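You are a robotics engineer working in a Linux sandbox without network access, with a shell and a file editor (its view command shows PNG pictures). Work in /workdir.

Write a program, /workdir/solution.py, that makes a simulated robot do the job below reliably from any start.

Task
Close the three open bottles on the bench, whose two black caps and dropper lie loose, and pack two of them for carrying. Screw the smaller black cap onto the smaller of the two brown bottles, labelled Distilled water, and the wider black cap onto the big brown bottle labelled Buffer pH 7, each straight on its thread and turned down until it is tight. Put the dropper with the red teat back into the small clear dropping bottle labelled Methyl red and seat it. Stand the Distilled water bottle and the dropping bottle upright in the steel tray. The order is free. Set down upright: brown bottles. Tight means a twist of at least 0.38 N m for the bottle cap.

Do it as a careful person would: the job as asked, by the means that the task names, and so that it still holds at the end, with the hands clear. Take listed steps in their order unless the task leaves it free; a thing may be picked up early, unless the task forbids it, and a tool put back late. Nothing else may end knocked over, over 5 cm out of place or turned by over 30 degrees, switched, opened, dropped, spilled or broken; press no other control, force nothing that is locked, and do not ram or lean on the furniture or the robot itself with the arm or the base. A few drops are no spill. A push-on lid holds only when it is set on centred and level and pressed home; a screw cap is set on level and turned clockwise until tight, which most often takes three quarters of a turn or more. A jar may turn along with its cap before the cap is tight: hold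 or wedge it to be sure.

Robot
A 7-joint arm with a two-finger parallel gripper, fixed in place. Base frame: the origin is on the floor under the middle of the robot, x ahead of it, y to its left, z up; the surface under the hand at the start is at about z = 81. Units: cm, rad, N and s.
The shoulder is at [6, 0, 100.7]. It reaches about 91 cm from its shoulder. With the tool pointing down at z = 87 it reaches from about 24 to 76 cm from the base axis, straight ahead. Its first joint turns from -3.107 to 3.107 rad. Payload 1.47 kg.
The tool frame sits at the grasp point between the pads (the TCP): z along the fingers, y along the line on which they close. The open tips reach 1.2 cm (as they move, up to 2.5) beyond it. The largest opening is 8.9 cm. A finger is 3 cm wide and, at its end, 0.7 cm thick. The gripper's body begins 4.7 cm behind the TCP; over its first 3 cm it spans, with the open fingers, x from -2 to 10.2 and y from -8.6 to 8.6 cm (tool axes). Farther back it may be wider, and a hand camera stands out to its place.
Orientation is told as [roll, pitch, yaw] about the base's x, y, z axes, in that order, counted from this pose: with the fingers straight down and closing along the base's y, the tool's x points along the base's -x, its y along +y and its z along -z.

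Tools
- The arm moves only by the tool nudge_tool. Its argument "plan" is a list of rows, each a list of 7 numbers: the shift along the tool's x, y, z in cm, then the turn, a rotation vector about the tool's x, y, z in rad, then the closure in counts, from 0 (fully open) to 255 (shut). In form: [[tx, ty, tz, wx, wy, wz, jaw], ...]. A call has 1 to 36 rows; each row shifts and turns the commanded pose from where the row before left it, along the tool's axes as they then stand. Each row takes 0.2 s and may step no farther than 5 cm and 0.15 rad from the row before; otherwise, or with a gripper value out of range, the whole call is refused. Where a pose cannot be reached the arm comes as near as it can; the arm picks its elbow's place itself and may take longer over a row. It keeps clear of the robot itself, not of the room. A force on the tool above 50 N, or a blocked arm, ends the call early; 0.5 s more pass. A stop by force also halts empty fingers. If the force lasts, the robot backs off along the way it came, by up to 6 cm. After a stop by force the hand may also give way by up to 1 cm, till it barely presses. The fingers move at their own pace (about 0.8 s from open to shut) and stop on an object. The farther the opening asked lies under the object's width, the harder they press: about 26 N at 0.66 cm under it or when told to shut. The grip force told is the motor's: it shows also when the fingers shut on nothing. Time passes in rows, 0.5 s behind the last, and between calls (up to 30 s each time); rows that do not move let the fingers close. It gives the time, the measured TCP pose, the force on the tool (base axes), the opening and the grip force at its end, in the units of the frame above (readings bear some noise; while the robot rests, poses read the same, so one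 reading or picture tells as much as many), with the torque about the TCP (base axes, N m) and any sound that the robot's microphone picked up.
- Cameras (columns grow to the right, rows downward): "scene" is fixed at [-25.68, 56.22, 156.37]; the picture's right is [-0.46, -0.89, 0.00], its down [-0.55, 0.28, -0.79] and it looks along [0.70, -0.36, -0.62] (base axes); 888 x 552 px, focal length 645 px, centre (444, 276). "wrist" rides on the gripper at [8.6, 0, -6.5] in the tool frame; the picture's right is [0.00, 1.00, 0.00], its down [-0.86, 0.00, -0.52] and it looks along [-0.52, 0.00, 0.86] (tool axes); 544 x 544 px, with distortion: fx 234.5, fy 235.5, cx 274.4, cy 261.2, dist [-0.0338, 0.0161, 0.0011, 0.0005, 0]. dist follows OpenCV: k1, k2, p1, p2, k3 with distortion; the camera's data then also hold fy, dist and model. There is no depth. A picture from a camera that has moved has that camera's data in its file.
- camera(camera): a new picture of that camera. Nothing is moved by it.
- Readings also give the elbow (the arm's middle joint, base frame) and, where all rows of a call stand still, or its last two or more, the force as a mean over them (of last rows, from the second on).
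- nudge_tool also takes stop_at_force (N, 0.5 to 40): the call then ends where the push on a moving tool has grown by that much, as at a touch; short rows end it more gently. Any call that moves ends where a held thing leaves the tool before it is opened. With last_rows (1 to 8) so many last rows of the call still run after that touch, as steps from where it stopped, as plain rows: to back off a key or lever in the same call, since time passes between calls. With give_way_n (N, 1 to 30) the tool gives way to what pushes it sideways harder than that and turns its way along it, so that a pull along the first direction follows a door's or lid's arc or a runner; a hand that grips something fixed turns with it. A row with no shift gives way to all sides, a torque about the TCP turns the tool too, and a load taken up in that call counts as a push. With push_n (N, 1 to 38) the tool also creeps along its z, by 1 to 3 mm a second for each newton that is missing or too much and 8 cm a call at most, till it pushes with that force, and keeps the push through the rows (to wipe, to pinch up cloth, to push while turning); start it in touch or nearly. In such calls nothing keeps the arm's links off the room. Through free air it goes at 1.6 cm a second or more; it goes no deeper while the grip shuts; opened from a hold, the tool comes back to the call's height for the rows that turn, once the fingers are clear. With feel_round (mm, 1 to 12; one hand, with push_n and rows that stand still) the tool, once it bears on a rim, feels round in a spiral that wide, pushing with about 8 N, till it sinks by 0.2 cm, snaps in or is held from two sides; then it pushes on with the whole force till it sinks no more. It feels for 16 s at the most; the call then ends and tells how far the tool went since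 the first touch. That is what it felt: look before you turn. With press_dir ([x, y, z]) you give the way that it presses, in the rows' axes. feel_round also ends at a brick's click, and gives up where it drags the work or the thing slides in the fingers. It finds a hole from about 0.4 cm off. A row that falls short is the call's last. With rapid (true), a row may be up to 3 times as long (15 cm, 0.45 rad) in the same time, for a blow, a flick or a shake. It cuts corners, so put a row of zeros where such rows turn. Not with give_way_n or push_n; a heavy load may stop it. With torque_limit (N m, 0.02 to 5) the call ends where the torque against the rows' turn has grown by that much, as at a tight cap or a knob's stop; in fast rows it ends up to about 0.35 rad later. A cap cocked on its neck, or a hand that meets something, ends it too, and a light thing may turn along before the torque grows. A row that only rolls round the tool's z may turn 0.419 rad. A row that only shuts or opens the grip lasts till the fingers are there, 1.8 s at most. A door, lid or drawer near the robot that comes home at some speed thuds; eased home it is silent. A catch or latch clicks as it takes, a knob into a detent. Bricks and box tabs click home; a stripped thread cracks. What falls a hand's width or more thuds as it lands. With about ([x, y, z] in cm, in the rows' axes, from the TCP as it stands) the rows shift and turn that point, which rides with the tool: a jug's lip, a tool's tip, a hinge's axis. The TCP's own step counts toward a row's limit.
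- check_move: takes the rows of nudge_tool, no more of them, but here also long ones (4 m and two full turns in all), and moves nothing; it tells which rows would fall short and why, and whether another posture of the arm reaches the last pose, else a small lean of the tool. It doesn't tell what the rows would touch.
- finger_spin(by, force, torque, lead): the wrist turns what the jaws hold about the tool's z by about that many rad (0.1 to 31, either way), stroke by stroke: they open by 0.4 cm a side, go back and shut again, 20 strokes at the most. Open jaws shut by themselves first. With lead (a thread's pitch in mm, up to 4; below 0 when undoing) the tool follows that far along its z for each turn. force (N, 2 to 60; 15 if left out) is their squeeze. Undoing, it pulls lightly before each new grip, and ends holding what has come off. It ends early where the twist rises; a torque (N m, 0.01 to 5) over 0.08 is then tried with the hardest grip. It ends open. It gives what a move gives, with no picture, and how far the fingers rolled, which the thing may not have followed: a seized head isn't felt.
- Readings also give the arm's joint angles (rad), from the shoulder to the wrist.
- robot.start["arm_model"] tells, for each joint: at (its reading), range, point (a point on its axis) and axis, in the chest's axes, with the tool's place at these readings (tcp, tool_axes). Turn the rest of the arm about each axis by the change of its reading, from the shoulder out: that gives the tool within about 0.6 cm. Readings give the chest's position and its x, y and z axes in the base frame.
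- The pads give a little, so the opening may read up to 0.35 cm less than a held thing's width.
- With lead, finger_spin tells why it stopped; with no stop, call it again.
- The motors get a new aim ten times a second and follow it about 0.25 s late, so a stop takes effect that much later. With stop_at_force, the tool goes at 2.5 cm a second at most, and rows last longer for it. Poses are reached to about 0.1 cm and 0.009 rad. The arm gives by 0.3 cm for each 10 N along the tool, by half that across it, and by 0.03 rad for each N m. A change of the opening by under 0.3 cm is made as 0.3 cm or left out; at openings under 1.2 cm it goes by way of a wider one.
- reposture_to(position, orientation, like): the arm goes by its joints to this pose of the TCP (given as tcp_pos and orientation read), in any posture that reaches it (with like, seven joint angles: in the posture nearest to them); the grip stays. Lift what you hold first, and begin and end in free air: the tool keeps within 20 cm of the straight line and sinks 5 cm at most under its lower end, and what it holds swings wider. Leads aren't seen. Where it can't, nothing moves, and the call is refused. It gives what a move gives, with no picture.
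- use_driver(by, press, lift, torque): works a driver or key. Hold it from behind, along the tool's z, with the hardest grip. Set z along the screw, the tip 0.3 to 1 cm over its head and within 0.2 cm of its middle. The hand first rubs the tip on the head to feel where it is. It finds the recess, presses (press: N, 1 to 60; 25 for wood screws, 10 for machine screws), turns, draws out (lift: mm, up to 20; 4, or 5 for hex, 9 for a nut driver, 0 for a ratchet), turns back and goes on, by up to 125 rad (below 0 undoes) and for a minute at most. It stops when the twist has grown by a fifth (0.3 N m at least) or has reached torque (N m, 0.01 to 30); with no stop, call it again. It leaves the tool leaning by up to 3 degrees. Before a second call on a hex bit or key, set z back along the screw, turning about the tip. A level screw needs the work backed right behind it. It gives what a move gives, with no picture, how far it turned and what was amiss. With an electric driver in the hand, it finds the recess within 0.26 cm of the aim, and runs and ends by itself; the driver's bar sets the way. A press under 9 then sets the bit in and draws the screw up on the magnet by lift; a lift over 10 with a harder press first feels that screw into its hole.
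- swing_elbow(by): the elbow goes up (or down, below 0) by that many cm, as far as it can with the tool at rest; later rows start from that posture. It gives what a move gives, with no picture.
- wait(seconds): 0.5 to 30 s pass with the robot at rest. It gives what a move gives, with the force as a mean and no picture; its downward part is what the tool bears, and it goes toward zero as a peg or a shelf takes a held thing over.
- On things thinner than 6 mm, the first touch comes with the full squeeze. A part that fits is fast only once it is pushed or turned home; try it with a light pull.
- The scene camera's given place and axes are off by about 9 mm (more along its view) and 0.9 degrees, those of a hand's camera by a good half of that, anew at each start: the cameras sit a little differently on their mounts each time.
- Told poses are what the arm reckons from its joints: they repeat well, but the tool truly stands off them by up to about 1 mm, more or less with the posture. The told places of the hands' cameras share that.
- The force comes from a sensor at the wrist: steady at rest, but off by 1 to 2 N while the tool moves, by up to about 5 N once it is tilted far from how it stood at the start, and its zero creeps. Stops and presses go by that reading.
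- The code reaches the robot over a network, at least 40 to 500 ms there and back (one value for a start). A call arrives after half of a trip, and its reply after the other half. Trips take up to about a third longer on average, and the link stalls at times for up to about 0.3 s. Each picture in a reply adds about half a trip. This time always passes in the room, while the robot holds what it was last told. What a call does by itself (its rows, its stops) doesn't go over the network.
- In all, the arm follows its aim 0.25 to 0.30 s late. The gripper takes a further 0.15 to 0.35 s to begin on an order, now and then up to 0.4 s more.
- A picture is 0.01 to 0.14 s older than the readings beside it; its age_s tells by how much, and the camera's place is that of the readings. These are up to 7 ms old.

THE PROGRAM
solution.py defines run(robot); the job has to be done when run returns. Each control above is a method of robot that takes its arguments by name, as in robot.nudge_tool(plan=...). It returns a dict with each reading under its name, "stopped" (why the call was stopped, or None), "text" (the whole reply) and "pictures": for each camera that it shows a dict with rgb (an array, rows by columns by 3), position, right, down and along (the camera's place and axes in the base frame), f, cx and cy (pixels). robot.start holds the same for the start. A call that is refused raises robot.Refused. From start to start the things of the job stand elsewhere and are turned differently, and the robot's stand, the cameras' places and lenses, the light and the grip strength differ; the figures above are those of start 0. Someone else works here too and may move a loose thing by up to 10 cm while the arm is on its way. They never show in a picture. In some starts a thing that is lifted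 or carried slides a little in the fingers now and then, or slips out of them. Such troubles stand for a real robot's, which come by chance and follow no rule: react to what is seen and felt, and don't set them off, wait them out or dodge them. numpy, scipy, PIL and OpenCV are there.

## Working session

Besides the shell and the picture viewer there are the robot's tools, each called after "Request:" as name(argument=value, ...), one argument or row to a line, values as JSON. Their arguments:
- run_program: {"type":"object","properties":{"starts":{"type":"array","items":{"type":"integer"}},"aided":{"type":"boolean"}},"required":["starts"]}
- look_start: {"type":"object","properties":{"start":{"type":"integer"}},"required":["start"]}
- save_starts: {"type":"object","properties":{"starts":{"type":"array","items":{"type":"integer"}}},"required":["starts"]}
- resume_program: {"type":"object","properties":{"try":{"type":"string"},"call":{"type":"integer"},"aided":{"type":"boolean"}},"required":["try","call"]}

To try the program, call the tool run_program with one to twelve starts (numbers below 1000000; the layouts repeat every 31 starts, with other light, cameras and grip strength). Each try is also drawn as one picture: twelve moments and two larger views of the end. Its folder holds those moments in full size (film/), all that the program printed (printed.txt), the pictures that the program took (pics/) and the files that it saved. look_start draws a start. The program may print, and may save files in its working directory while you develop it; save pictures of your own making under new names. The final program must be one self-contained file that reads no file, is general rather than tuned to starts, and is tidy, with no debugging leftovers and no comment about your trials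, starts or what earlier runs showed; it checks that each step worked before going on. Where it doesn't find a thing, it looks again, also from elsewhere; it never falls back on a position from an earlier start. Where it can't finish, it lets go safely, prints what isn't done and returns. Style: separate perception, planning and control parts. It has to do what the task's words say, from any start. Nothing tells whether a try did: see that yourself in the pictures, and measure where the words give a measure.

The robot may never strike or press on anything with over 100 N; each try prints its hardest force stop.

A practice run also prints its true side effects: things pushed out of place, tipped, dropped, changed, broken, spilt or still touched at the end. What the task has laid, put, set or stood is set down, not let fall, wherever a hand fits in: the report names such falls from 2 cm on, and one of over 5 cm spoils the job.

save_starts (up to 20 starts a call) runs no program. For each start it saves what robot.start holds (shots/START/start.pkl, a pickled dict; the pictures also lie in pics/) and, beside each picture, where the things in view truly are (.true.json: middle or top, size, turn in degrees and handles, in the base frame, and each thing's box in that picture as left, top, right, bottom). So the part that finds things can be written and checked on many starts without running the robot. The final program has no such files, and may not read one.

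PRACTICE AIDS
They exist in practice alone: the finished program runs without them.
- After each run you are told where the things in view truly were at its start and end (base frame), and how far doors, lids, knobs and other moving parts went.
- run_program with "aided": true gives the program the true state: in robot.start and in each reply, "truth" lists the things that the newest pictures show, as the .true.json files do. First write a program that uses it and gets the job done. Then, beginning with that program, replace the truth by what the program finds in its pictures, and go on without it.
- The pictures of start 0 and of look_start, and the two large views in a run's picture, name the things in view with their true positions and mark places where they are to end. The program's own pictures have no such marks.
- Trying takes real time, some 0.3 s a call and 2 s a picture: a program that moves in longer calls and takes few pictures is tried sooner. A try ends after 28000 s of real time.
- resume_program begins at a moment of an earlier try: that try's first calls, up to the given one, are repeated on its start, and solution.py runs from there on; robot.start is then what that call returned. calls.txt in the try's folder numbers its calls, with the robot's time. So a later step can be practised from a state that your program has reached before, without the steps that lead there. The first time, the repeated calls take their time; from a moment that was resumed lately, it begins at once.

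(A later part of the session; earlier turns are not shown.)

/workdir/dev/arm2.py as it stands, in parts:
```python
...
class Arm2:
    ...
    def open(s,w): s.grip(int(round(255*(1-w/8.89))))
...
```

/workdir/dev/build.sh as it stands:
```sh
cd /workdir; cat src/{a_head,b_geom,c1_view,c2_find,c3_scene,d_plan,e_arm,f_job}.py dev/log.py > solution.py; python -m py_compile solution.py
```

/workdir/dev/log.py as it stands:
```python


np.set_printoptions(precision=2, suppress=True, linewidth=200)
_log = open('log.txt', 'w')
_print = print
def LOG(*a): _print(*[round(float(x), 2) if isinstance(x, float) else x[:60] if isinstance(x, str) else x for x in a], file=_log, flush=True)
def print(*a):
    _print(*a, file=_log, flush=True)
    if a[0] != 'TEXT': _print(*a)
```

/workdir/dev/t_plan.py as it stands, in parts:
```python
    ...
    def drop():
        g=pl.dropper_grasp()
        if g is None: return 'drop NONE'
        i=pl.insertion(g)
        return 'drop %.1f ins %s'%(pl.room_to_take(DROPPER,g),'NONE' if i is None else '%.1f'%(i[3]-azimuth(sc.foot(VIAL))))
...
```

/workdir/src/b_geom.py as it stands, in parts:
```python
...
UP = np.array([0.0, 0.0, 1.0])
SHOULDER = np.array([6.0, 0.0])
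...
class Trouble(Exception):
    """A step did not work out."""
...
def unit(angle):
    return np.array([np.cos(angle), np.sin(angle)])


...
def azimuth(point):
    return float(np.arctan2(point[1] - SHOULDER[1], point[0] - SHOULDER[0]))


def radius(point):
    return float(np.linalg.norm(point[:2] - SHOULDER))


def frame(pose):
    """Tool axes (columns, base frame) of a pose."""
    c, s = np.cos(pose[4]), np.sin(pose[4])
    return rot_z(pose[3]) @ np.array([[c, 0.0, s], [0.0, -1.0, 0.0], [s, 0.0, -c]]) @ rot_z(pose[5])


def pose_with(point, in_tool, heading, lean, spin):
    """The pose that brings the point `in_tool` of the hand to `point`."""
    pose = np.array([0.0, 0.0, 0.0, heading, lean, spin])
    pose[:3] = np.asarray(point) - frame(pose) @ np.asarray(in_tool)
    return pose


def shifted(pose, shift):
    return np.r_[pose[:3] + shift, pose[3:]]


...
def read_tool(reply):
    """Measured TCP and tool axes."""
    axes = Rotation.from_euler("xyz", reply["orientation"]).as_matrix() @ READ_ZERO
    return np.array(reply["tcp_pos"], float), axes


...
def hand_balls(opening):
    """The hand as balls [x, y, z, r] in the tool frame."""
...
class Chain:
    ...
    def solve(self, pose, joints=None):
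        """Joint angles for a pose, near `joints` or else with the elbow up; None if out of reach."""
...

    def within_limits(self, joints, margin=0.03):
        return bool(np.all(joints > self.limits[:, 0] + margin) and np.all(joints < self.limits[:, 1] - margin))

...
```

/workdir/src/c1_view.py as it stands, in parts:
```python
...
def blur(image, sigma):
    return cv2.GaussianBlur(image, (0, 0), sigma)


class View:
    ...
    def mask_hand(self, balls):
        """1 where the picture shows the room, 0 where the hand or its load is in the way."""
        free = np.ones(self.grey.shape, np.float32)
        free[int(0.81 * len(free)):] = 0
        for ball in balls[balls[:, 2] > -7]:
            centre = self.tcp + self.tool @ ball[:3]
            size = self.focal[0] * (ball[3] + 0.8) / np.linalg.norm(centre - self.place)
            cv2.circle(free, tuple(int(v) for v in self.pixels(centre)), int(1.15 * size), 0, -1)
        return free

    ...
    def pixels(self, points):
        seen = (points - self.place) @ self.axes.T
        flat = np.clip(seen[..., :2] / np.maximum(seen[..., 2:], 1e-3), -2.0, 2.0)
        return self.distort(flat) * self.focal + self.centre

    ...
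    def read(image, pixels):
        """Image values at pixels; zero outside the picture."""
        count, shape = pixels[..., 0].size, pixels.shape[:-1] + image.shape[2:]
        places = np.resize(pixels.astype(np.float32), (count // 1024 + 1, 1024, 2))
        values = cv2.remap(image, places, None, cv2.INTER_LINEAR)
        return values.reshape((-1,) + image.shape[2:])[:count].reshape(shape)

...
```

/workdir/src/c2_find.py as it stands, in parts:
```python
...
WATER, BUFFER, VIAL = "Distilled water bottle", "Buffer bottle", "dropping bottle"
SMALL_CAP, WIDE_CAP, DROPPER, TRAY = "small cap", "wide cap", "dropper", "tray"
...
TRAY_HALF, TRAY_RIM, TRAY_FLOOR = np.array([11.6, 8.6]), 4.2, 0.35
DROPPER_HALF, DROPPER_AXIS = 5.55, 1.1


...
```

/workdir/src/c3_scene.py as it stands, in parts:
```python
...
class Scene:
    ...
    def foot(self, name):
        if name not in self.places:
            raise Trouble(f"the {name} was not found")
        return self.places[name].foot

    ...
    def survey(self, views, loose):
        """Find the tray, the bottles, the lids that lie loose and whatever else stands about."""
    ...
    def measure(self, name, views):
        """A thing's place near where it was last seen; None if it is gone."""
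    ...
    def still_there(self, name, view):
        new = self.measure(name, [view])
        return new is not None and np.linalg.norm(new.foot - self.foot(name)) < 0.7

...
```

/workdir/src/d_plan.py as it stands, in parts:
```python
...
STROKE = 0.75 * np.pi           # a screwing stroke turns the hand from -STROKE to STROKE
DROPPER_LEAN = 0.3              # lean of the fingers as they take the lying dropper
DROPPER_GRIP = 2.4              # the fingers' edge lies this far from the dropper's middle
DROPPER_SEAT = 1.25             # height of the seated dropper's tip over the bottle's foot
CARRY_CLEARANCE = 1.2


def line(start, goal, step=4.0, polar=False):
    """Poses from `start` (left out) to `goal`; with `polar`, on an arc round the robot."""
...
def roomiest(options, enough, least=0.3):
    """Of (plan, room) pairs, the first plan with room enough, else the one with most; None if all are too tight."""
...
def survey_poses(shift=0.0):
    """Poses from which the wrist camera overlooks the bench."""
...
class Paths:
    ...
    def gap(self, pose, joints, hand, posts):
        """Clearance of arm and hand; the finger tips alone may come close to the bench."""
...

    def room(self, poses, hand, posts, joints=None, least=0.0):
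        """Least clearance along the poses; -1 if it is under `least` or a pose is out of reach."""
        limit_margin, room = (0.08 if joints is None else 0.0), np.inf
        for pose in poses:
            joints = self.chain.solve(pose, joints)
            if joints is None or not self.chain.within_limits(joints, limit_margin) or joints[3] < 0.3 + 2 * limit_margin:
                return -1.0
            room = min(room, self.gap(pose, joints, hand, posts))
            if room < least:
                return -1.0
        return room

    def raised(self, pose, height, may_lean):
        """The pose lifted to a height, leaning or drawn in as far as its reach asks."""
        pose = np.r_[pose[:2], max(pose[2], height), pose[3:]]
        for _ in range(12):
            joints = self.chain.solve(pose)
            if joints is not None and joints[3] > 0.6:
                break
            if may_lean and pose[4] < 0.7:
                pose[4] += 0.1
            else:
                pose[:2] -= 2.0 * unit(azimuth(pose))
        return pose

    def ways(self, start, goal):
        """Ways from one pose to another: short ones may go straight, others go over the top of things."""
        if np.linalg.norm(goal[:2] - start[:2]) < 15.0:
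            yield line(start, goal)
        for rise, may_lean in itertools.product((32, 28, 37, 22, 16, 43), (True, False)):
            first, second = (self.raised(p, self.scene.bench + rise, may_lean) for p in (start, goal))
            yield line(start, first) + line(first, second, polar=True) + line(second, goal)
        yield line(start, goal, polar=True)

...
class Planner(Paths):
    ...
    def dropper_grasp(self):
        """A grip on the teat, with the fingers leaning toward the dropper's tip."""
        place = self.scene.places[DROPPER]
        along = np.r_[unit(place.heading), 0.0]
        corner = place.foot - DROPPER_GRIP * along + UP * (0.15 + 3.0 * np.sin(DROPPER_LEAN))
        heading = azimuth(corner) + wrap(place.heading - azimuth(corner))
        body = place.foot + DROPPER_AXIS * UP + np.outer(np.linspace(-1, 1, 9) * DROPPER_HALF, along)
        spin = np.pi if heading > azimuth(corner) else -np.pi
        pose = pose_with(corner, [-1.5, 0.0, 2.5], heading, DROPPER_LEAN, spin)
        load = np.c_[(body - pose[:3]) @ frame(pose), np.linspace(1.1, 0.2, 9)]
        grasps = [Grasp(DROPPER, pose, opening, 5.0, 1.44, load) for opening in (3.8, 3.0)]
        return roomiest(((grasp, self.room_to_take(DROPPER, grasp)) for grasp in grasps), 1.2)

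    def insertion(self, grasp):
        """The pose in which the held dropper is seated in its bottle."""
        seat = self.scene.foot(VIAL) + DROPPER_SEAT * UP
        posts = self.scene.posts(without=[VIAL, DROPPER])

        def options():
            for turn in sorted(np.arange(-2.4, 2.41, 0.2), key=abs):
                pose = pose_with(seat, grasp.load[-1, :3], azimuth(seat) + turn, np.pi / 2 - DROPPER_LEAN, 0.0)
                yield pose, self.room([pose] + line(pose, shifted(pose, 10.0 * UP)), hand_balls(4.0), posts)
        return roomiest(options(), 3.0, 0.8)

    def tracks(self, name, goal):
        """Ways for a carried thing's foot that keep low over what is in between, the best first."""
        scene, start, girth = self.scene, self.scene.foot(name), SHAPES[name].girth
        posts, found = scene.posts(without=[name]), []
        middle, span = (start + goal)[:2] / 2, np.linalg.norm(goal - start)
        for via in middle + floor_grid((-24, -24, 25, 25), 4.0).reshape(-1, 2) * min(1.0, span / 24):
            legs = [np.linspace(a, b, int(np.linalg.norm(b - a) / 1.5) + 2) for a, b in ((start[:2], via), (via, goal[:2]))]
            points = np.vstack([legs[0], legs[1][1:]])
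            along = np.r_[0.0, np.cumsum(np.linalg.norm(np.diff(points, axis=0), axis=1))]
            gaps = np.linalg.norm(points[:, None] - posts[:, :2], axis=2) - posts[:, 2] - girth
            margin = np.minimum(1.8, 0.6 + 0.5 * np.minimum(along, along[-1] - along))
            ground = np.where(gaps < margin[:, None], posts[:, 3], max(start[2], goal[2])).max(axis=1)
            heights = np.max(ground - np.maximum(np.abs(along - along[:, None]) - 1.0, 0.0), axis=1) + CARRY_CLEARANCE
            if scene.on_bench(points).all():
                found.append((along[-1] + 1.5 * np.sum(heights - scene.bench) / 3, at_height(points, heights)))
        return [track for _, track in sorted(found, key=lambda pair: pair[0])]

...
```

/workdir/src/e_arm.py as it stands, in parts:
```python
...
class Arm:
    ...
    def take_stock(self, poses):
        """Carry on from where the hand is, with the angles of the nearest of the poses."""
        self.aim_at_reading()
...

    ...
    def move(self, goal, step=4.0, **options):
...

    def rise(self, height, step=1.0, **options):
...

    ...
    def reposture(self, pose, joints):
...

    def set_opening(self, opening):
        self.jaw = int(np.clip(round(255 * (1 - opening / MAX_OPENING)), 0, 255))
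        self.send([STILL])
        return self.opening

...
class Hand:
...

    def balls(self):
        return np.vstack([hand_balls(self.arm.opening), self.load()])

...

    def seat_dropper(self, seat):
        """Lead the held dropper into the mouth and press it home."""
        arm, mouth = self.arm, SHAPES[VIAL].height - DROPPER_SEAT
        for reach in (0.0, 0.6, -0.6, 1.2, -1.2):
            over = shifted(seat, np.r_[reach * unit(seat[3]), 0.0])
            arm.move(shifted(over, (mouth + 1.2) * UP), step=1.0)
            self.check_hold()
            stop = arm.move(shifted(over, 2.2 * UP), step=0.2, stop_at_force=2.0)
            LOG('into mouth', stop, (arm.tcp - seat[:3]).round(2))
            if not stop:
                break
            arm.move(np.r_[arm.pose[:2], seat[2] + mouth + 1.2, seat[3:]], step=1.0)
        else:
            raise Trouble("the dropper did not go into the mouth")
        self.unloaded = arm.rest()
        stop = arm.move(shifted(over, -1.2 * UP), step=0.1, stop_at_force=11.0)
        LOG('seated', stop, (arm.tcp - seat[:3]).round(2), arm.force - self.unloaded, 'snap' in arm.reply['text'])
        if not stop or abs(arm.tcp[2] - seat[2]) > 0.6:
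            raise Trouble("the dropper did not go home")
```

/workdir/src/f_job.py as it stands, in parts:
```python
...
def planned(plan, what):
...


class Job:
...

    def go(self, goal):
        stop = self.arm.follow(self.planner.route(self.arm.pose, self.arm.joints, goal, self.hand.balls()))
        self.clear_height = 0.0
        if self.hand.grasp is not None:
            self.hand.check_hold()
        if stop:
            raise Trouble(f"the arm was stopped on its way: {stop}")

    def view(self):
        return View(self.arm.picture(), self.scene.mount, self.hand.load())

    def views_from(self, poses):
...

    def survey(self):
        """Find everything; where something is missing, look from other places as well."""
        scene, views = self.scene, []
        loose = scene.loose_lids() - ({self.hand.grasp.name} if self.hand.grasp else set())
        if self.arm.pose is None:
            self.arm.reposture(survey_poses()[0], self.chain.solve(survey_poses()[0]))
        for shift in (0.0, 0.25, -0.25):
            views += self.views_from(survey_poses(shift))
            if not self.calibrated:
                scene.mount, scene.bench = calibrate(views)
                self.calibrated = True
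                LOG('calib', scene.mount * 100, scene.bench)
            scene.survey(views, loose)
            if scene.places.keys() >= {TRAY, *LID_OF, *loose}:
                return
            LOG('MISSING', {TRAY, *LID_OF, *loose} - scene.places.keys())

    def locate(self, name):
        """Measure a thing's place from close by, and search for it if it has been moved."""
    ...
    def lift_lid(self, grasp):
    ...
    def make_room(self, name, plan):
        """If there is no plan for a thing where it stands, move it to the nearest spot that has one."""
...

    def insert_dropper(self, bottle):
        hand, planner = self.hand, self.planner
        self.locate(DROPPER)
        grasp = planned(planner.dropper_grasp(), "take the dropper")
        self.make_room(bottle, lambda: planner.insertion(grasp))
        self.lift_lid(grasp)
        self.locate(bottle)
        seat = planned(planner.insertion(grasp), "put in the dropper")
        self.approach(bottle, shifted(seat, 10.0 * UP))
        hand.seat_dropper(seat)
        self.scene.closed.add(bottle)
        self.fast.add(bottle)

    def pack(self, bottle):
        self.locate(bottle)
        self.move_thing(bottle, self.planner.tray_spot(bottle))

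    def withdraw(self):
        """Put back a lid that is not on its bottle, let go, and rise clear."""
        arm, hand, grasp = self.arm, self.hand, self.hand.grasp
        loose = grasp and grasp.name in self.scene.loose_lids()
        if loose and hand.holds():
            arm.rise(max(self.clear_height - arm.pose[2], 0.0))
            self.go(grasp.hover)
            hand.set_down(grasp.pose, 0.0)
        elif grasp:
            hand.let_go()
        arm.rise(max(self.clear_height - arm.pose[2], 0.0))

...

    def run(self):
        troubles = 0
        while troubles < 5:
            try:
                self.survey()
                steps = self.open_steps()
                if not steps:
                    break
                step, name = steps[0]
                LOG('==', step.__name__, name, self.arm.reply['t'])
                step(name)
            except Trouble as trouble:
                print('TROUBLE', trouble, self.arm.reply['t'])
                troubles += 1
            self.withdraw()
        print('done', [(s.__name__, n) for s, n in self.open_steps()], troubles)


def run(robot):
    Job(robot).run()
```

```bash
cd /workdir; python - <<'E'
import glob,json
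print(sorted(round(json.load(open(f))['camera'].get('fy',0)) if 'camera' in json.load(open(f)) else round(json.load(open(f)).get('fy',0)) for f in glob.glob('shots/*/pics/000_wrist.json')))
def sub(f,a,b,n=1):
    s=open(f).read(); assert s.count(a)>=1,(f,a); open(f,'w').write(s.replace(a,b))
def between(f,a,b,new):
    s=open(f).read(); i=s.index(a); j=s.index(b,i) if b else len(s); open(f,'w').write(s[:i]+new+s[j:])
# geometry
between('src/b_geom.py',"    def within_limits","    def balls",'''    def can_bend(self, joints, spare):
        """Whether the bending joints keep within their range, with the elbow short of straight."""
        low, high = self.limits[1::2].T
        return bool(np.all((low + spare < joints[1::2]) & (joints[1::2] < high - spare)) and joints[3] > 0.3 + spare)

''')
# perception
sub('src/c1_view.py',"free[int(0.81 * len(free)):] = 0","free[int(self.centre[1] + 0.74 * self.focal[1]):] = 0")
sub('src/c2_find.py',"DROPPER_HALF, DROPPER_AXIS = 5.55, 1.1\n","DROPPER_HALF, DROPPER_AXIS = 5.55, 1.1                  # half its length; height of its axis as it lies\n")
s=open('src/c2_find.py').read()
s+='''

def fit_held_dropper(views, load):
    """The dropper's balls in the tool frame, swung round its teat to where views with different backgrounds
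    show its tip; None if the tip is not seen."""
    view, grey, pivot = views[0], blur(np.min([view.grey for view in views], axis=0), 0.6), load[1, :3]
    swings, sides = np.arange(-0.25, 0.4, 0.005), np.arange(-1.2, 1.21, 0.05)
    tips = pivot + Rotation.from_rotvec(np.outer(swings, [0, 1, 0])).apply(load[-1, :3] - pivot)
    points = view.tcp + (tips[:, None] + np.outer(sides, [0, 1, 0])) @ view.tool.T
    shades = view.read(grey, view.pixels(points))
    stem = np.clip(shades[:, 9:-9] - np.maximum(shades[:, :-18], shades[:, 18:]), 0.0, 0.4)
    ends = np.correlate(stem.max(axis=1), np.r_[-np.ones(10), np.ones(10)] / 10, "same")[10:-10]
    end = 10 + int(np.argmax(ends))
    side = sides[9 + np.argmax(stem[end:end + 10].sum(axis=0))]
    LOG('held dropper', swings[end], side, ends.max())
    if ends.max() < 0.12:
        return None
    swung = pivot + Rotation.from_rotvec([0, swings[end], 0]).apply(load[:, :3] - pivot)
    swung[:, 1] += np.linspace(0.0, side, len(load))
    return np.c_[swung, load[:, 3]]
'''
open('src/c2_find.py','w').write(s)
sub('src/c3_scene.py',"np.linalg.norm(new.foot - self.foot(name)) < 0.7","np.linalg.norm(new.foot - self.foot(name)) < 0.8")
# planning
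f='src/d_plan.py'
sub(f,"DROPPER_LEAN = 0.3  ","DROPPER_LEAN = 0.15 ")
sub(f,"DROPPER_GRIP = 2.4 ","DROPPER_GRIP = 2.6 ")
sub(f,"np.linspace(-1, 1, 9) * DROPPER_HALF","np.linspace(-1, 1, 15) * DROPPER_HALF")
sub(f,"np.linspace(1.1, 0.2, 9)","np.linspace(1.1, 0.2, 15)")
sub(f,"CARRY_CLEARANCE = 1.2\n","CARRY_CLEARANCE = 1.2\nHOME = np.array([33.0, 27.0, 123.0, 0.8, 0.2, 0.0])      # high over everything\n")
between(f,"    def room(self","    def ways",'''    def room(self, poses, hand, posts, joints=None, least=0.0):
        """Least clearance along the poses, from these joint angles on; -1 if under `least` or out of reach."""
        spare, room = (0.16 if joints is None else 0.0), np.inf
        for pose in poses:
            joints = self.chain.solve(pose, joints)
            if joints is None or not self.chain.can_bend(joints, spare):
                return -1.0
            room = min(room, self.gap(pose, joints, hand, posts))
            if room < least:
                return -1.0
        return room

    def raised(self, pose, height, may_lean):
        """The pose lifted to a height, drawn in from the wall, and leaning as far as its reach asks."""
        if pose[2] >= height:
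            return pose
        pose = np.r_[SHOULDER + min(radius(pose), 66.0) * unit(azimuth(pose)), height, pose[3:]]
        for _ in range(12):
            joints = self.chain.solve(pose)
            if joints is not None and joints[3] > 0.6:
                break
            if may_lean and pose[4] < 0.7:
                pose[4] += 0.1
            else:
                pose[:2] -= 2.0 * unit(azimuth(pose))
        return pose

''')
between(f,"    def insertion","    def tracks",'''    def insertion(self, load):
        """The pose in which the held dropper stands upright and seated in its bottle."""
        seat, axis = self.scene.foot(VIAL) + DROPPER_SEAT * UP, load[-1, :3] - load[0, :3]
        posts, lean = self.scene.posts(without=[VIAL, DROPPER]), np.arctan2(-axis[0], axis[2])

        def options():
            for turn in sorted(np.arange(-2.4, 2.41, 0.2), key=abs):
                pose = pose_with(seat, load[-1, :3], azimuth(seat) + turn, lean, 0.0)
                yield pose, self.room([pose] + line(pose, shifted(pose, 10.0 * UP)), hand_balls(4.0), posts)
        return roomiest(options(), 3.0, 0.8)

    def beside(self, pose, hand):
        """Poses to the sides of a pose, which give what is in the hand other backgrounds."""
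        posts = self.scene.posts()
        poses = [shifted(pose, frame(pose)[:, 1] * side + rise * UP) for rise in (0.0, 8.0) for side in (6.0, -6.0)]
        return [pose for pose in poses if self.room([pose], hand, posts) > 1.5][:2]

''')
# control
f='src/e_arm.py'
sub(f,"    def set_opening(self",'''    def raise_elbow(self):
        self.reply = self.robot.swing_elbow(by=20.0)
        self.take_stock([self.pose])

    def set_opening(self''')
between(f,"    def seat_dropper",None,'''    def seat_dropper(self, seat):
        """Lead the held dropper into the mouth and press it home; gives whether it snapped in."""
        arm = self.arm
        stop = arm.move(shifted(seat, 2.2 * UP), step=0.2, stop_at_force=2.0)
        LOG('into mouth', stop, (arm.tcp - seat[:3]).round(2))
        if stop:
            return False
        stop = arm.move(shifted(seat, -1.3 * UP), step=0.1, stop_at_force=12.0)
        LOG('seated', stop, (arm.tcp - seat[:3]).round(2), 'snap' in arm.reply['text'])
        return "snap" in arm.reply["text"]
''')
f='src/f_job.py'
sub(f,'''    def go(self, goal):
''','''    def astray(self):
        """How far each joint is from the posture with the elbow up."""
        usual = self.chain.solve(self.arm.pose)
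        return np.zeros(7) if usual is None else np.abs(self.arm.joints - usual)

    def go(self, goal):
        if self.astray()[0] > 0.35:
            self.arm.raise_elbow()
        LOG('go', self.arm.joints, self.astray().max(), goal)
''')
sub(f,'''        if self.arm.pose is None:
            self.arm.reposture(survey_poses()[0], self.chain.solve(survey_poses()[0]))
''','''        self.unwind()
''')
sub(f,'''    def view(self):''','''    def unwind(self):
        """Bring an arm that has wound itself up back to its usual posture, high over the bench."""
        if self.arm.pose is not None:
            if self.astray()[4] < 1.5:
                return
            LOG('UNWIND', self.arm.joints)
            self.go(self.planner.raised(self.arm.pose, HOME[2], False))
        self.arm.reposture(HOME, self.chain.solve(HOME))

    def view(self):''')
between(f,"    def insert_dropper","    def pack",'''    def insert_dropper(self, bottle):
        arm, hand, planner = self.arm, self.hand, self.planner
        self.locate(DROPPER)
        grasp = planned(planner.dropper_grasp(), "take the dropper")
        self.make_room(bottle, lambda: planner.insertion(grasp.load))
        self.lift_lid(grasp)
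        for _ in range(2):
            self.locate(bottle)
            hover = shifted(planned(planner.insertion(grasp.load), "put in the dropper"), 10.0 * UP)
            views = self.views_from(planner.beside(hover, hand.balls()) + [hover])
            TRUTH(self, grasp)
            load = fit_held_dropper(views, grasp.load)
            if load is None:
                raise Trouble("the dropper hangs askew in the fingers")
            LOG('load', load[7], load[-1], self.scene.measure(bottle, views))
            seat = planned(planner.insertion(load), "put in the dropper")
            self.go(shifted(seat, 9.0 * UP))
            self.clear_height = hover[2]
            if hand.seat_dropper(seat):
                self.scene.closed.add(bottle)
                self.fast.add(bottle)
                return
            arm.rise(self.clear_height - arm.pose[2])
        raise Trouble("the dropper did not snap in")

''')
between(f,"    def run(self)","def run(robot)",'''    def run(self):
        troubles = 0
        while troubles < 5:
            try:
                self.withdraw()
                self.survey()
                steps = self.open_steps()
                if not steps:
                    break
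                step, name = steps[0]
                LOG('==', step.__name__, name, self.arm.reply['t'])
                step(name)
            except Trouble as trouble:
                print('TROUBLE', trouble, self.arm.reply['t'])
                DUMP(self, troubles)
                troubles += 1
        print('done', [(s.__name__, n) for s, n in self.open_steps()], troubles)


''')
sub(f,'''        arm.rise(max(self.clear_height - arm.pose[2], 0.0))

    def open_steps''','''        self.rise_clear()

    def open_steps''')
sub(f,'''            arm.rise(max(self.clear_height - arm.pose[2], 0.0))
            self.go(grasp.hover)''','''            self.rise_clear()
            self.go(grasp.hover)''')
sub(f,'''    def withdraw(self):''','''    def rise_clear(self):
        if self.arm.tcp[2] < self.clear_height - 0.3:
            self.arm.rise(self.clear_height - self.arm.tcp[2])

    def withdraw(self):''')
sub(f,"            arm.rise(self.clear_height - arm.pose[2])\n","            self.rise_clear()\n")
sub(f,"        arm, hand, grasp = self.arm, self.hand, self.hand.grasp\n","        hand, grasp = self.hand, self.hand.grasp\n")
sub(f,"        arm, hand, planner = self.arm, self.hand, self.planner\n        self.locate(DROPPER)","        hand, planner = self.hand, self.planner\n        self.locate(DROPPER)")
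E
cat >> dev/log.py <<'E'
import pickle, sys, traceback
def DUMP(job, n):
    sc = job.scene; _print(traceback.format_exc()[-600:], file=_log)
    pickle.dump(dict(bench=sc.bench, mount=sc.mount, places={k: (p.foot, p.heading) for k, p in sc.places.items()}, closed=sc.closed, top=sc.top, bare=sc.bare,
                     clutter=sc.clutter, pose=job.arm.pose, joints=job.arm.joints, hand=job.hand.balls()), open(f'dump{n}.pkl', 'wb'))
def TRUTH(job, grasp):
    if 'truth' not in job.robot.start: return
    tcp, R = read_tool(job.arm.reply)
    for t in job.robot.camera(camera='wrist')['truth']:
        if t['name'] == 'dropper': LOG('truth', t['tilt'], (np.array(t['centre']) - tcp) @ R, 'nominal', grasp.load[7])
E
bash dev/build.sh; python dev/t_plan.py 2>&1 | tail -3; sed -i 's/i=pl.insertion(g)/i=pl.insertion(g.load)/' dev/t_plan.py; python dev/t_plan.py | cut -d'|' -f1,7,8 | paste - -
```

```text
[236, 236, 236, 236, 236, 236, 236, 236, 236, 236, 236, 236, 236, 236, 236, 236, 236, 236, 236, 236, 236, 236, 236, 236, 236, 236, 236, 236, 236, 236, 236]
    i=pl.insertion(g)
  File "<string>", line 911, in insertion
TypeError: 'Grasp' object is not subscriptable
0 cap -0.8/1.9 | drop 4.8 ins 0.0 | dro l0.0 h5.3 rm3.4 2.3s	1 cap -0.8/1.8 | drop 2.5 ins 2.4 | dro l0.0 h5.4 rm2.8 2.0s
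2 cap -0.8/1.7 | drop 4.6 ins 0.0 | dro l0.0 h5.5 rm2.8 2.1s	3 cap -0.8/2.0 | drop 4.7 ins -0.2 | dro l0.4 h5.4 rm2.3 3.4s
4 cap -0.8/1.8 | drop 4.9 ins -0.2 | dro l0.4 h5.2 rm2.7 2.8s	5 cap -0.8/2.0 | drop 4.7 ins -0.8 | dro l0.0 h5.4 rm3.1 1.9s
6 cap -0.8/1.9 | drop 4.7 ins 1.2 | dro l0.0 h5.4 rm3.4 2.1s	7 cap -0.8/1.9 | drop 4.9 ins NONE | dro l0.0 h5.2 rm3.1 1.9s
8 cap -0.8/1.7 | drop 4.7 ins -0.8 | dro l0.0 h5.4 rm2.8 1.9s	9 cap -0.8/1.8 | drop 4.7 ins 0.8 | dro l0.0 h5.4 rm2.9 2.0s
10 cap -0.8/2.0 | drop 4.7 ins 0.0 | dro l0.0 h5.4 rm3.1 2.2s	11 cap -0.8/1.7 | drop 4.7 ins -0.8 | dro l0.0 h5.4 rm2.8 1.3s
12 cap -2.2/1.4 | drop 4.7 ins 0.0 | dro l0.0 h5.4 rm2.7 1.2s	13 cap -0.8/1.7 | drop 4.7 ins 1.0 | dro l0.0 h5.4 rm2.7 1.4s
14 cap -0.8/1.7 | drop 4.8 ins NONE | dro l0.0 h5.3 rm2.7 1.2s	15 cap -0.8/1.9 | drop 4.7 ins 0.6 | dro l0.0 h5.4 rm3.1 1.1s
16 cap 0.8/1.5 | drop 4.7 ins 0.0 | dro l0.0 h5.4 rm3.1 1.3s	17 cap 0.8/1.5 | drop 4.7 ins 1.4 | dro l0.0 h5.4 rm3.1 1.2s
18 cap 0.8/1.5 | drop 4.7 ins NONE | dro l0.0 h5.4 rm3.1 1.1s	19 cap -2.2/1.4 | drop 4.7 ins NONE | dro l0.0 h5.4 rm2.7 1.3s
20 cap 0.8/1.5 | drop 4.7 ins 0.0 | dro l0.0 h5.4 rm3.1 1.2s	21 cap -2.4/1.5 | drop 4.7 ins 0.8 | dro l0.0 h5.4 rm3.4 1.2s
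22 cap 0.8/1.5 | drop 4.7 ins 2.4 | dro l0.0 h5.4 rm3.1 1.2s	23 cap 0.8/1.5 | drop 4.7 ins 0.0 | dro l0.4 h5.4 rm2.7 2.3s
24 cap 0.8/1.3 | drop 4.7 ins 0.8 | dro l0.0 h5.4 rm2.8 1.6s	25 cap 0.8/1.5 | drop 4.7 ins 0.0 | dro l0.0 h5.4 rm3.1 1.2s
26 cap -2.2/1.4 | drop 4.7 ins -0.8 | dro l0.0 h5.4 rm2.7 0.8s	27 cap 0.8/1.5 | drop 4.7 ins 0.0 | dro l0.4 h5.4 rm2.7 1.1s
28 cap -2.4/1.4 | drop 4.7 ins 0.0 | dro l0.0 h5.4 rm3.5 0.8s	29 cap -2.2/1.4 | drop 4.7 ins 1.4 | dro l0.0 h5.4 rm2.7 0.8s
30 cap 0.8/1.5 | drop 4.7 ins 1.4 | dro l0.0 h5.4 rm1.8 0.7s	
```

```bash
cd /workdir && ls && wc -l src/*.py dev/log.py && cat src/a_head.py src/b_geom.py
```

```text
__pycache__
dev
montage.py
pics
runs
shots
solution.py
src
start0
tools_list.py
view
   14 src/a_head.py
  143 src/b_geom.py
  139 src/c1_view.py
  235 src/c2_find.py
  166 src/c3_scene.py
  294 src/d_plan.py
  264 src/e_arm.py
  230 src/f_job.py
   19 dev/log.py
 1504 total
"""Close the two brown bottles and the dropping bottle, and stand two of them in the tray.

Parts: geometry, perception (wrist camera), planning (reach and clearance), control (arm), job.
Units: cm, rad, N, N m.  A pose is [x, y, z, heading, lean, spin]: the fingers lean from
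straight down toward the heading, and the hand is then spun about them.
"""
import itertools
from dataclasses import dataclass, field

import cv2
import numpy as np
from scipy.optimize import least_squares
from scipy.spatial.transform import Rotation


# ======================================================================================
# Geometry
# ======================================================================================

UP = np.array([0.0, 0.0, 1.0])
SHOULDER = np.array([6.0, 0.0])
READ_ZERO = np.diag([-1.0, 1.0, -1.0])      # tool axes at which the orientation reads zero
MAX_OPENING = 8.89


class Trouble(Exception):
    """A step did not work out."""


def rot_z(angle):
    c, s = np.cos(angle), np.sin(angle)
    return np.array([[c, -s, 0.0], [s, c, 0.0], [0.0, 0.0, 1.0]])


def rotvec(matrix):
    return Rotation.from_matrix(matrix).as_rotvec()


def unit(angle):
    return np.array([np.cos(angle), np.sin(angle)])


def wrap(angle):
    return (angle + np.pi) % (2 * np.pi) - np.pi


def azimuth(point):
    return float(np.arctan2(point[1] - SHOULDER[1], point[0] - SHOULDER[0]))


def radius(point):
    return float(np.linalg.norm(point[:2] - SHOULDER))


def frame(pose):
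    """Tool axes (columns, base frame) of a pose."""
    c, s = np.cos(pose[4]), np.sin(pose[4])
    return rot_z(pose[3]) @ np.array([[c, 0.0, s], [0.0, -1.0, 0.0], [s, 0.0, -c]]) @ rot_z(pose[5])


def pose_with(point, in_tool, heading, lean, spin):
    """The pose that brings the point `in_tool` of the hand to `point`."""
    pose = np.array([0.0, 0.0, 0.0, heading, lean, spin])
    pose[:3] = np.asarray(point) - frame(pose) @ np.asarray(in_tool)
    return pose


def shifted(pose, shift):
    return np.r_[pose[:3] + shift, pose[3:]]


def spun(pose, spin):
    return np.r_[pose[:5], spin]


def read_tool(reply):
    """Measured TCP and tool axes."""
    axes = Rotation.from_euler("xyz", reply["orientation"]).as_matrix() @ READ_ZERO
    return np.array(reply["tcp_pos"], float), axes


def tip_reach(opening):
    """How far the finger tips stand beyond the TCP."""
    return float(np.interp(opening, [2.3, 3.3, 4.4, 5.4, 7.2, 8.9], [2.5, 2.45, 2.37, 2.2, 1.81, 1.24]))


def hand_balls(opening):
    """The hand as balls [x, y, z, r] in the tool frame."""
    tip, half = tip_reach(opening), opening / 2
    balls = [(8.4, 0, -7.3, 2.4), (5.0, 0, -9.5, 2.0), (0, 0, -14, 4.2), (0, 0, -18, 4.4),
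             (0, 0, -22, 4.6), (0, 0, -26, 4.8), (0, 0, -6.7, 2.0)]
    for side in (-1, 1):
        balls += [(0, side * 3.0, -6.7, 2.0), (0, side * 1.5, -10.2, 3.75),
                  (0, side * (half + 1.9), tip - 6.1, 1.8), (0, side * (half / 2 + 2.8), tip - 8.4, 1.9),
                  (0, side * (half + 1.3), tip - 4.4, 1.5)]
        balls += [(x, side * (half + 0.35), tip - 0.4, 0.4) for x in (-1.1, 0, 1.1)]
        balls += [(x, side * (half + 0.5), tip - 1.5, 0.6) for x in (-0.95, 0.95)]
        balls += [(x, side * (half + 0.8), tip - 2.8, 0.9) for x in (-0.7, 0.7)]
    return np.array(balls, float)


class Chain:
    """Forward and inverse kinematics from the robot's own arm model."""

    def __init__(self, start):
        model, chest = start["arm_model"], np.array(start["chest position"])
        self.home = np.array(model["at"])
        self.limits = np.array(model["range"])
        self.points = np.array(model["point"]) + chest
        self.axes = np.array([np.array(a) / np.linalg.norm(a) for a in model["axis"]])
        self.tcp = np.array(model["tcp"]) + chest
        self.tool = Rotation.from_matrix(np.array(model["tool_axes"]).T).as_matrix()
        self.cross = [np.cross(np.eye(3), a) for a in self.axes]
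        self.square = [k @ k for k in self.cross]

    def forward(self, joints):
        """TCP, tool axes, and each joint's point and axis."""
        turn, shift = np.eye(3), np.zeros(3)
        points, axes = np.empty((7, 3)), np.empty((7, 3))
        for i, angle in enumerate(joints - self.home):
            points[i], axes[i] = turn @ self.points[i] + shift, turn @ self.axes[i]
            turn = turn @ (np.eye(3) + np.sin(angle) * self.cross[i] + (1 - np.cos(angle)) * self.square[i])
            shift = points[i] - turn @ self.points[i]
        return turn @ self.tcp + shift, turn @ self.tool, points, axes

    def solve(self, pose, joints=None):
        """Joint angles for a pose, near `joints` or else with the elbow up; None if out of reach."""
        if joints is None:
            joints = np.array([azimuth(pose), 0.2, 0.0, 1.4, 0.0, 1.2 - pose[4],
                               (azimuth(pose) - pose[3]) * np.cos(pose[4])])
            for share in (0.0, 0.5, 1.0):               # as the hand spins, the elbow gives way a little
                joints = None if joints is None else self.solve(spun(pose, share * pose[5]), joints)
            return joints
        goal = frame(pose)
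        for _ in range(40):
            tcp, tool, points, axes = self.forward(joints)
            error = np.r_[pose[:3] - tcp, 25 * rotvec(goal @ tool.T)]
            if np.linalg.norm(error) < 0.05:
                return joints
            jacobian = np.vstack([np.cross(axes, tcp - points).T, 25 * axes.T])
            step = jacobian.T @ np.linalg.solve(jacobian @ jacobian.T + 2 * np.eye(6), error)
            joints = joints + step * min(1.0, 0.4 / np.abs(step).max())
        return None

    def can_bend(self, joints, spare):
        """Whether the bending joints keep within their range, with the elbow short of straight."""
        low, high = self.limits[1::2].T
        return bool(np.all((low + spare < joints[1::2]) & (joints[1::2] < high - spare)) and joints[3] > 0.3 + spare)

    def balls(self, joints):
        """Forearm and wrist as balls [x, y, z, r] in the base frame."""
        _, _, points, axes = self.forward(joints)
        wrist = points[5]
        balls = [[*(wrist - axes[4] * back), r] for back, r in ((5, 7.5), (11, 6.5), (17, 5.5), (23, 5.5))]
        balls += [[*(wrist + axes[5] * side), 5.5] for side in (-4, 4)]
        return np.array(balls + [[*points[3], 8.0]])
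```

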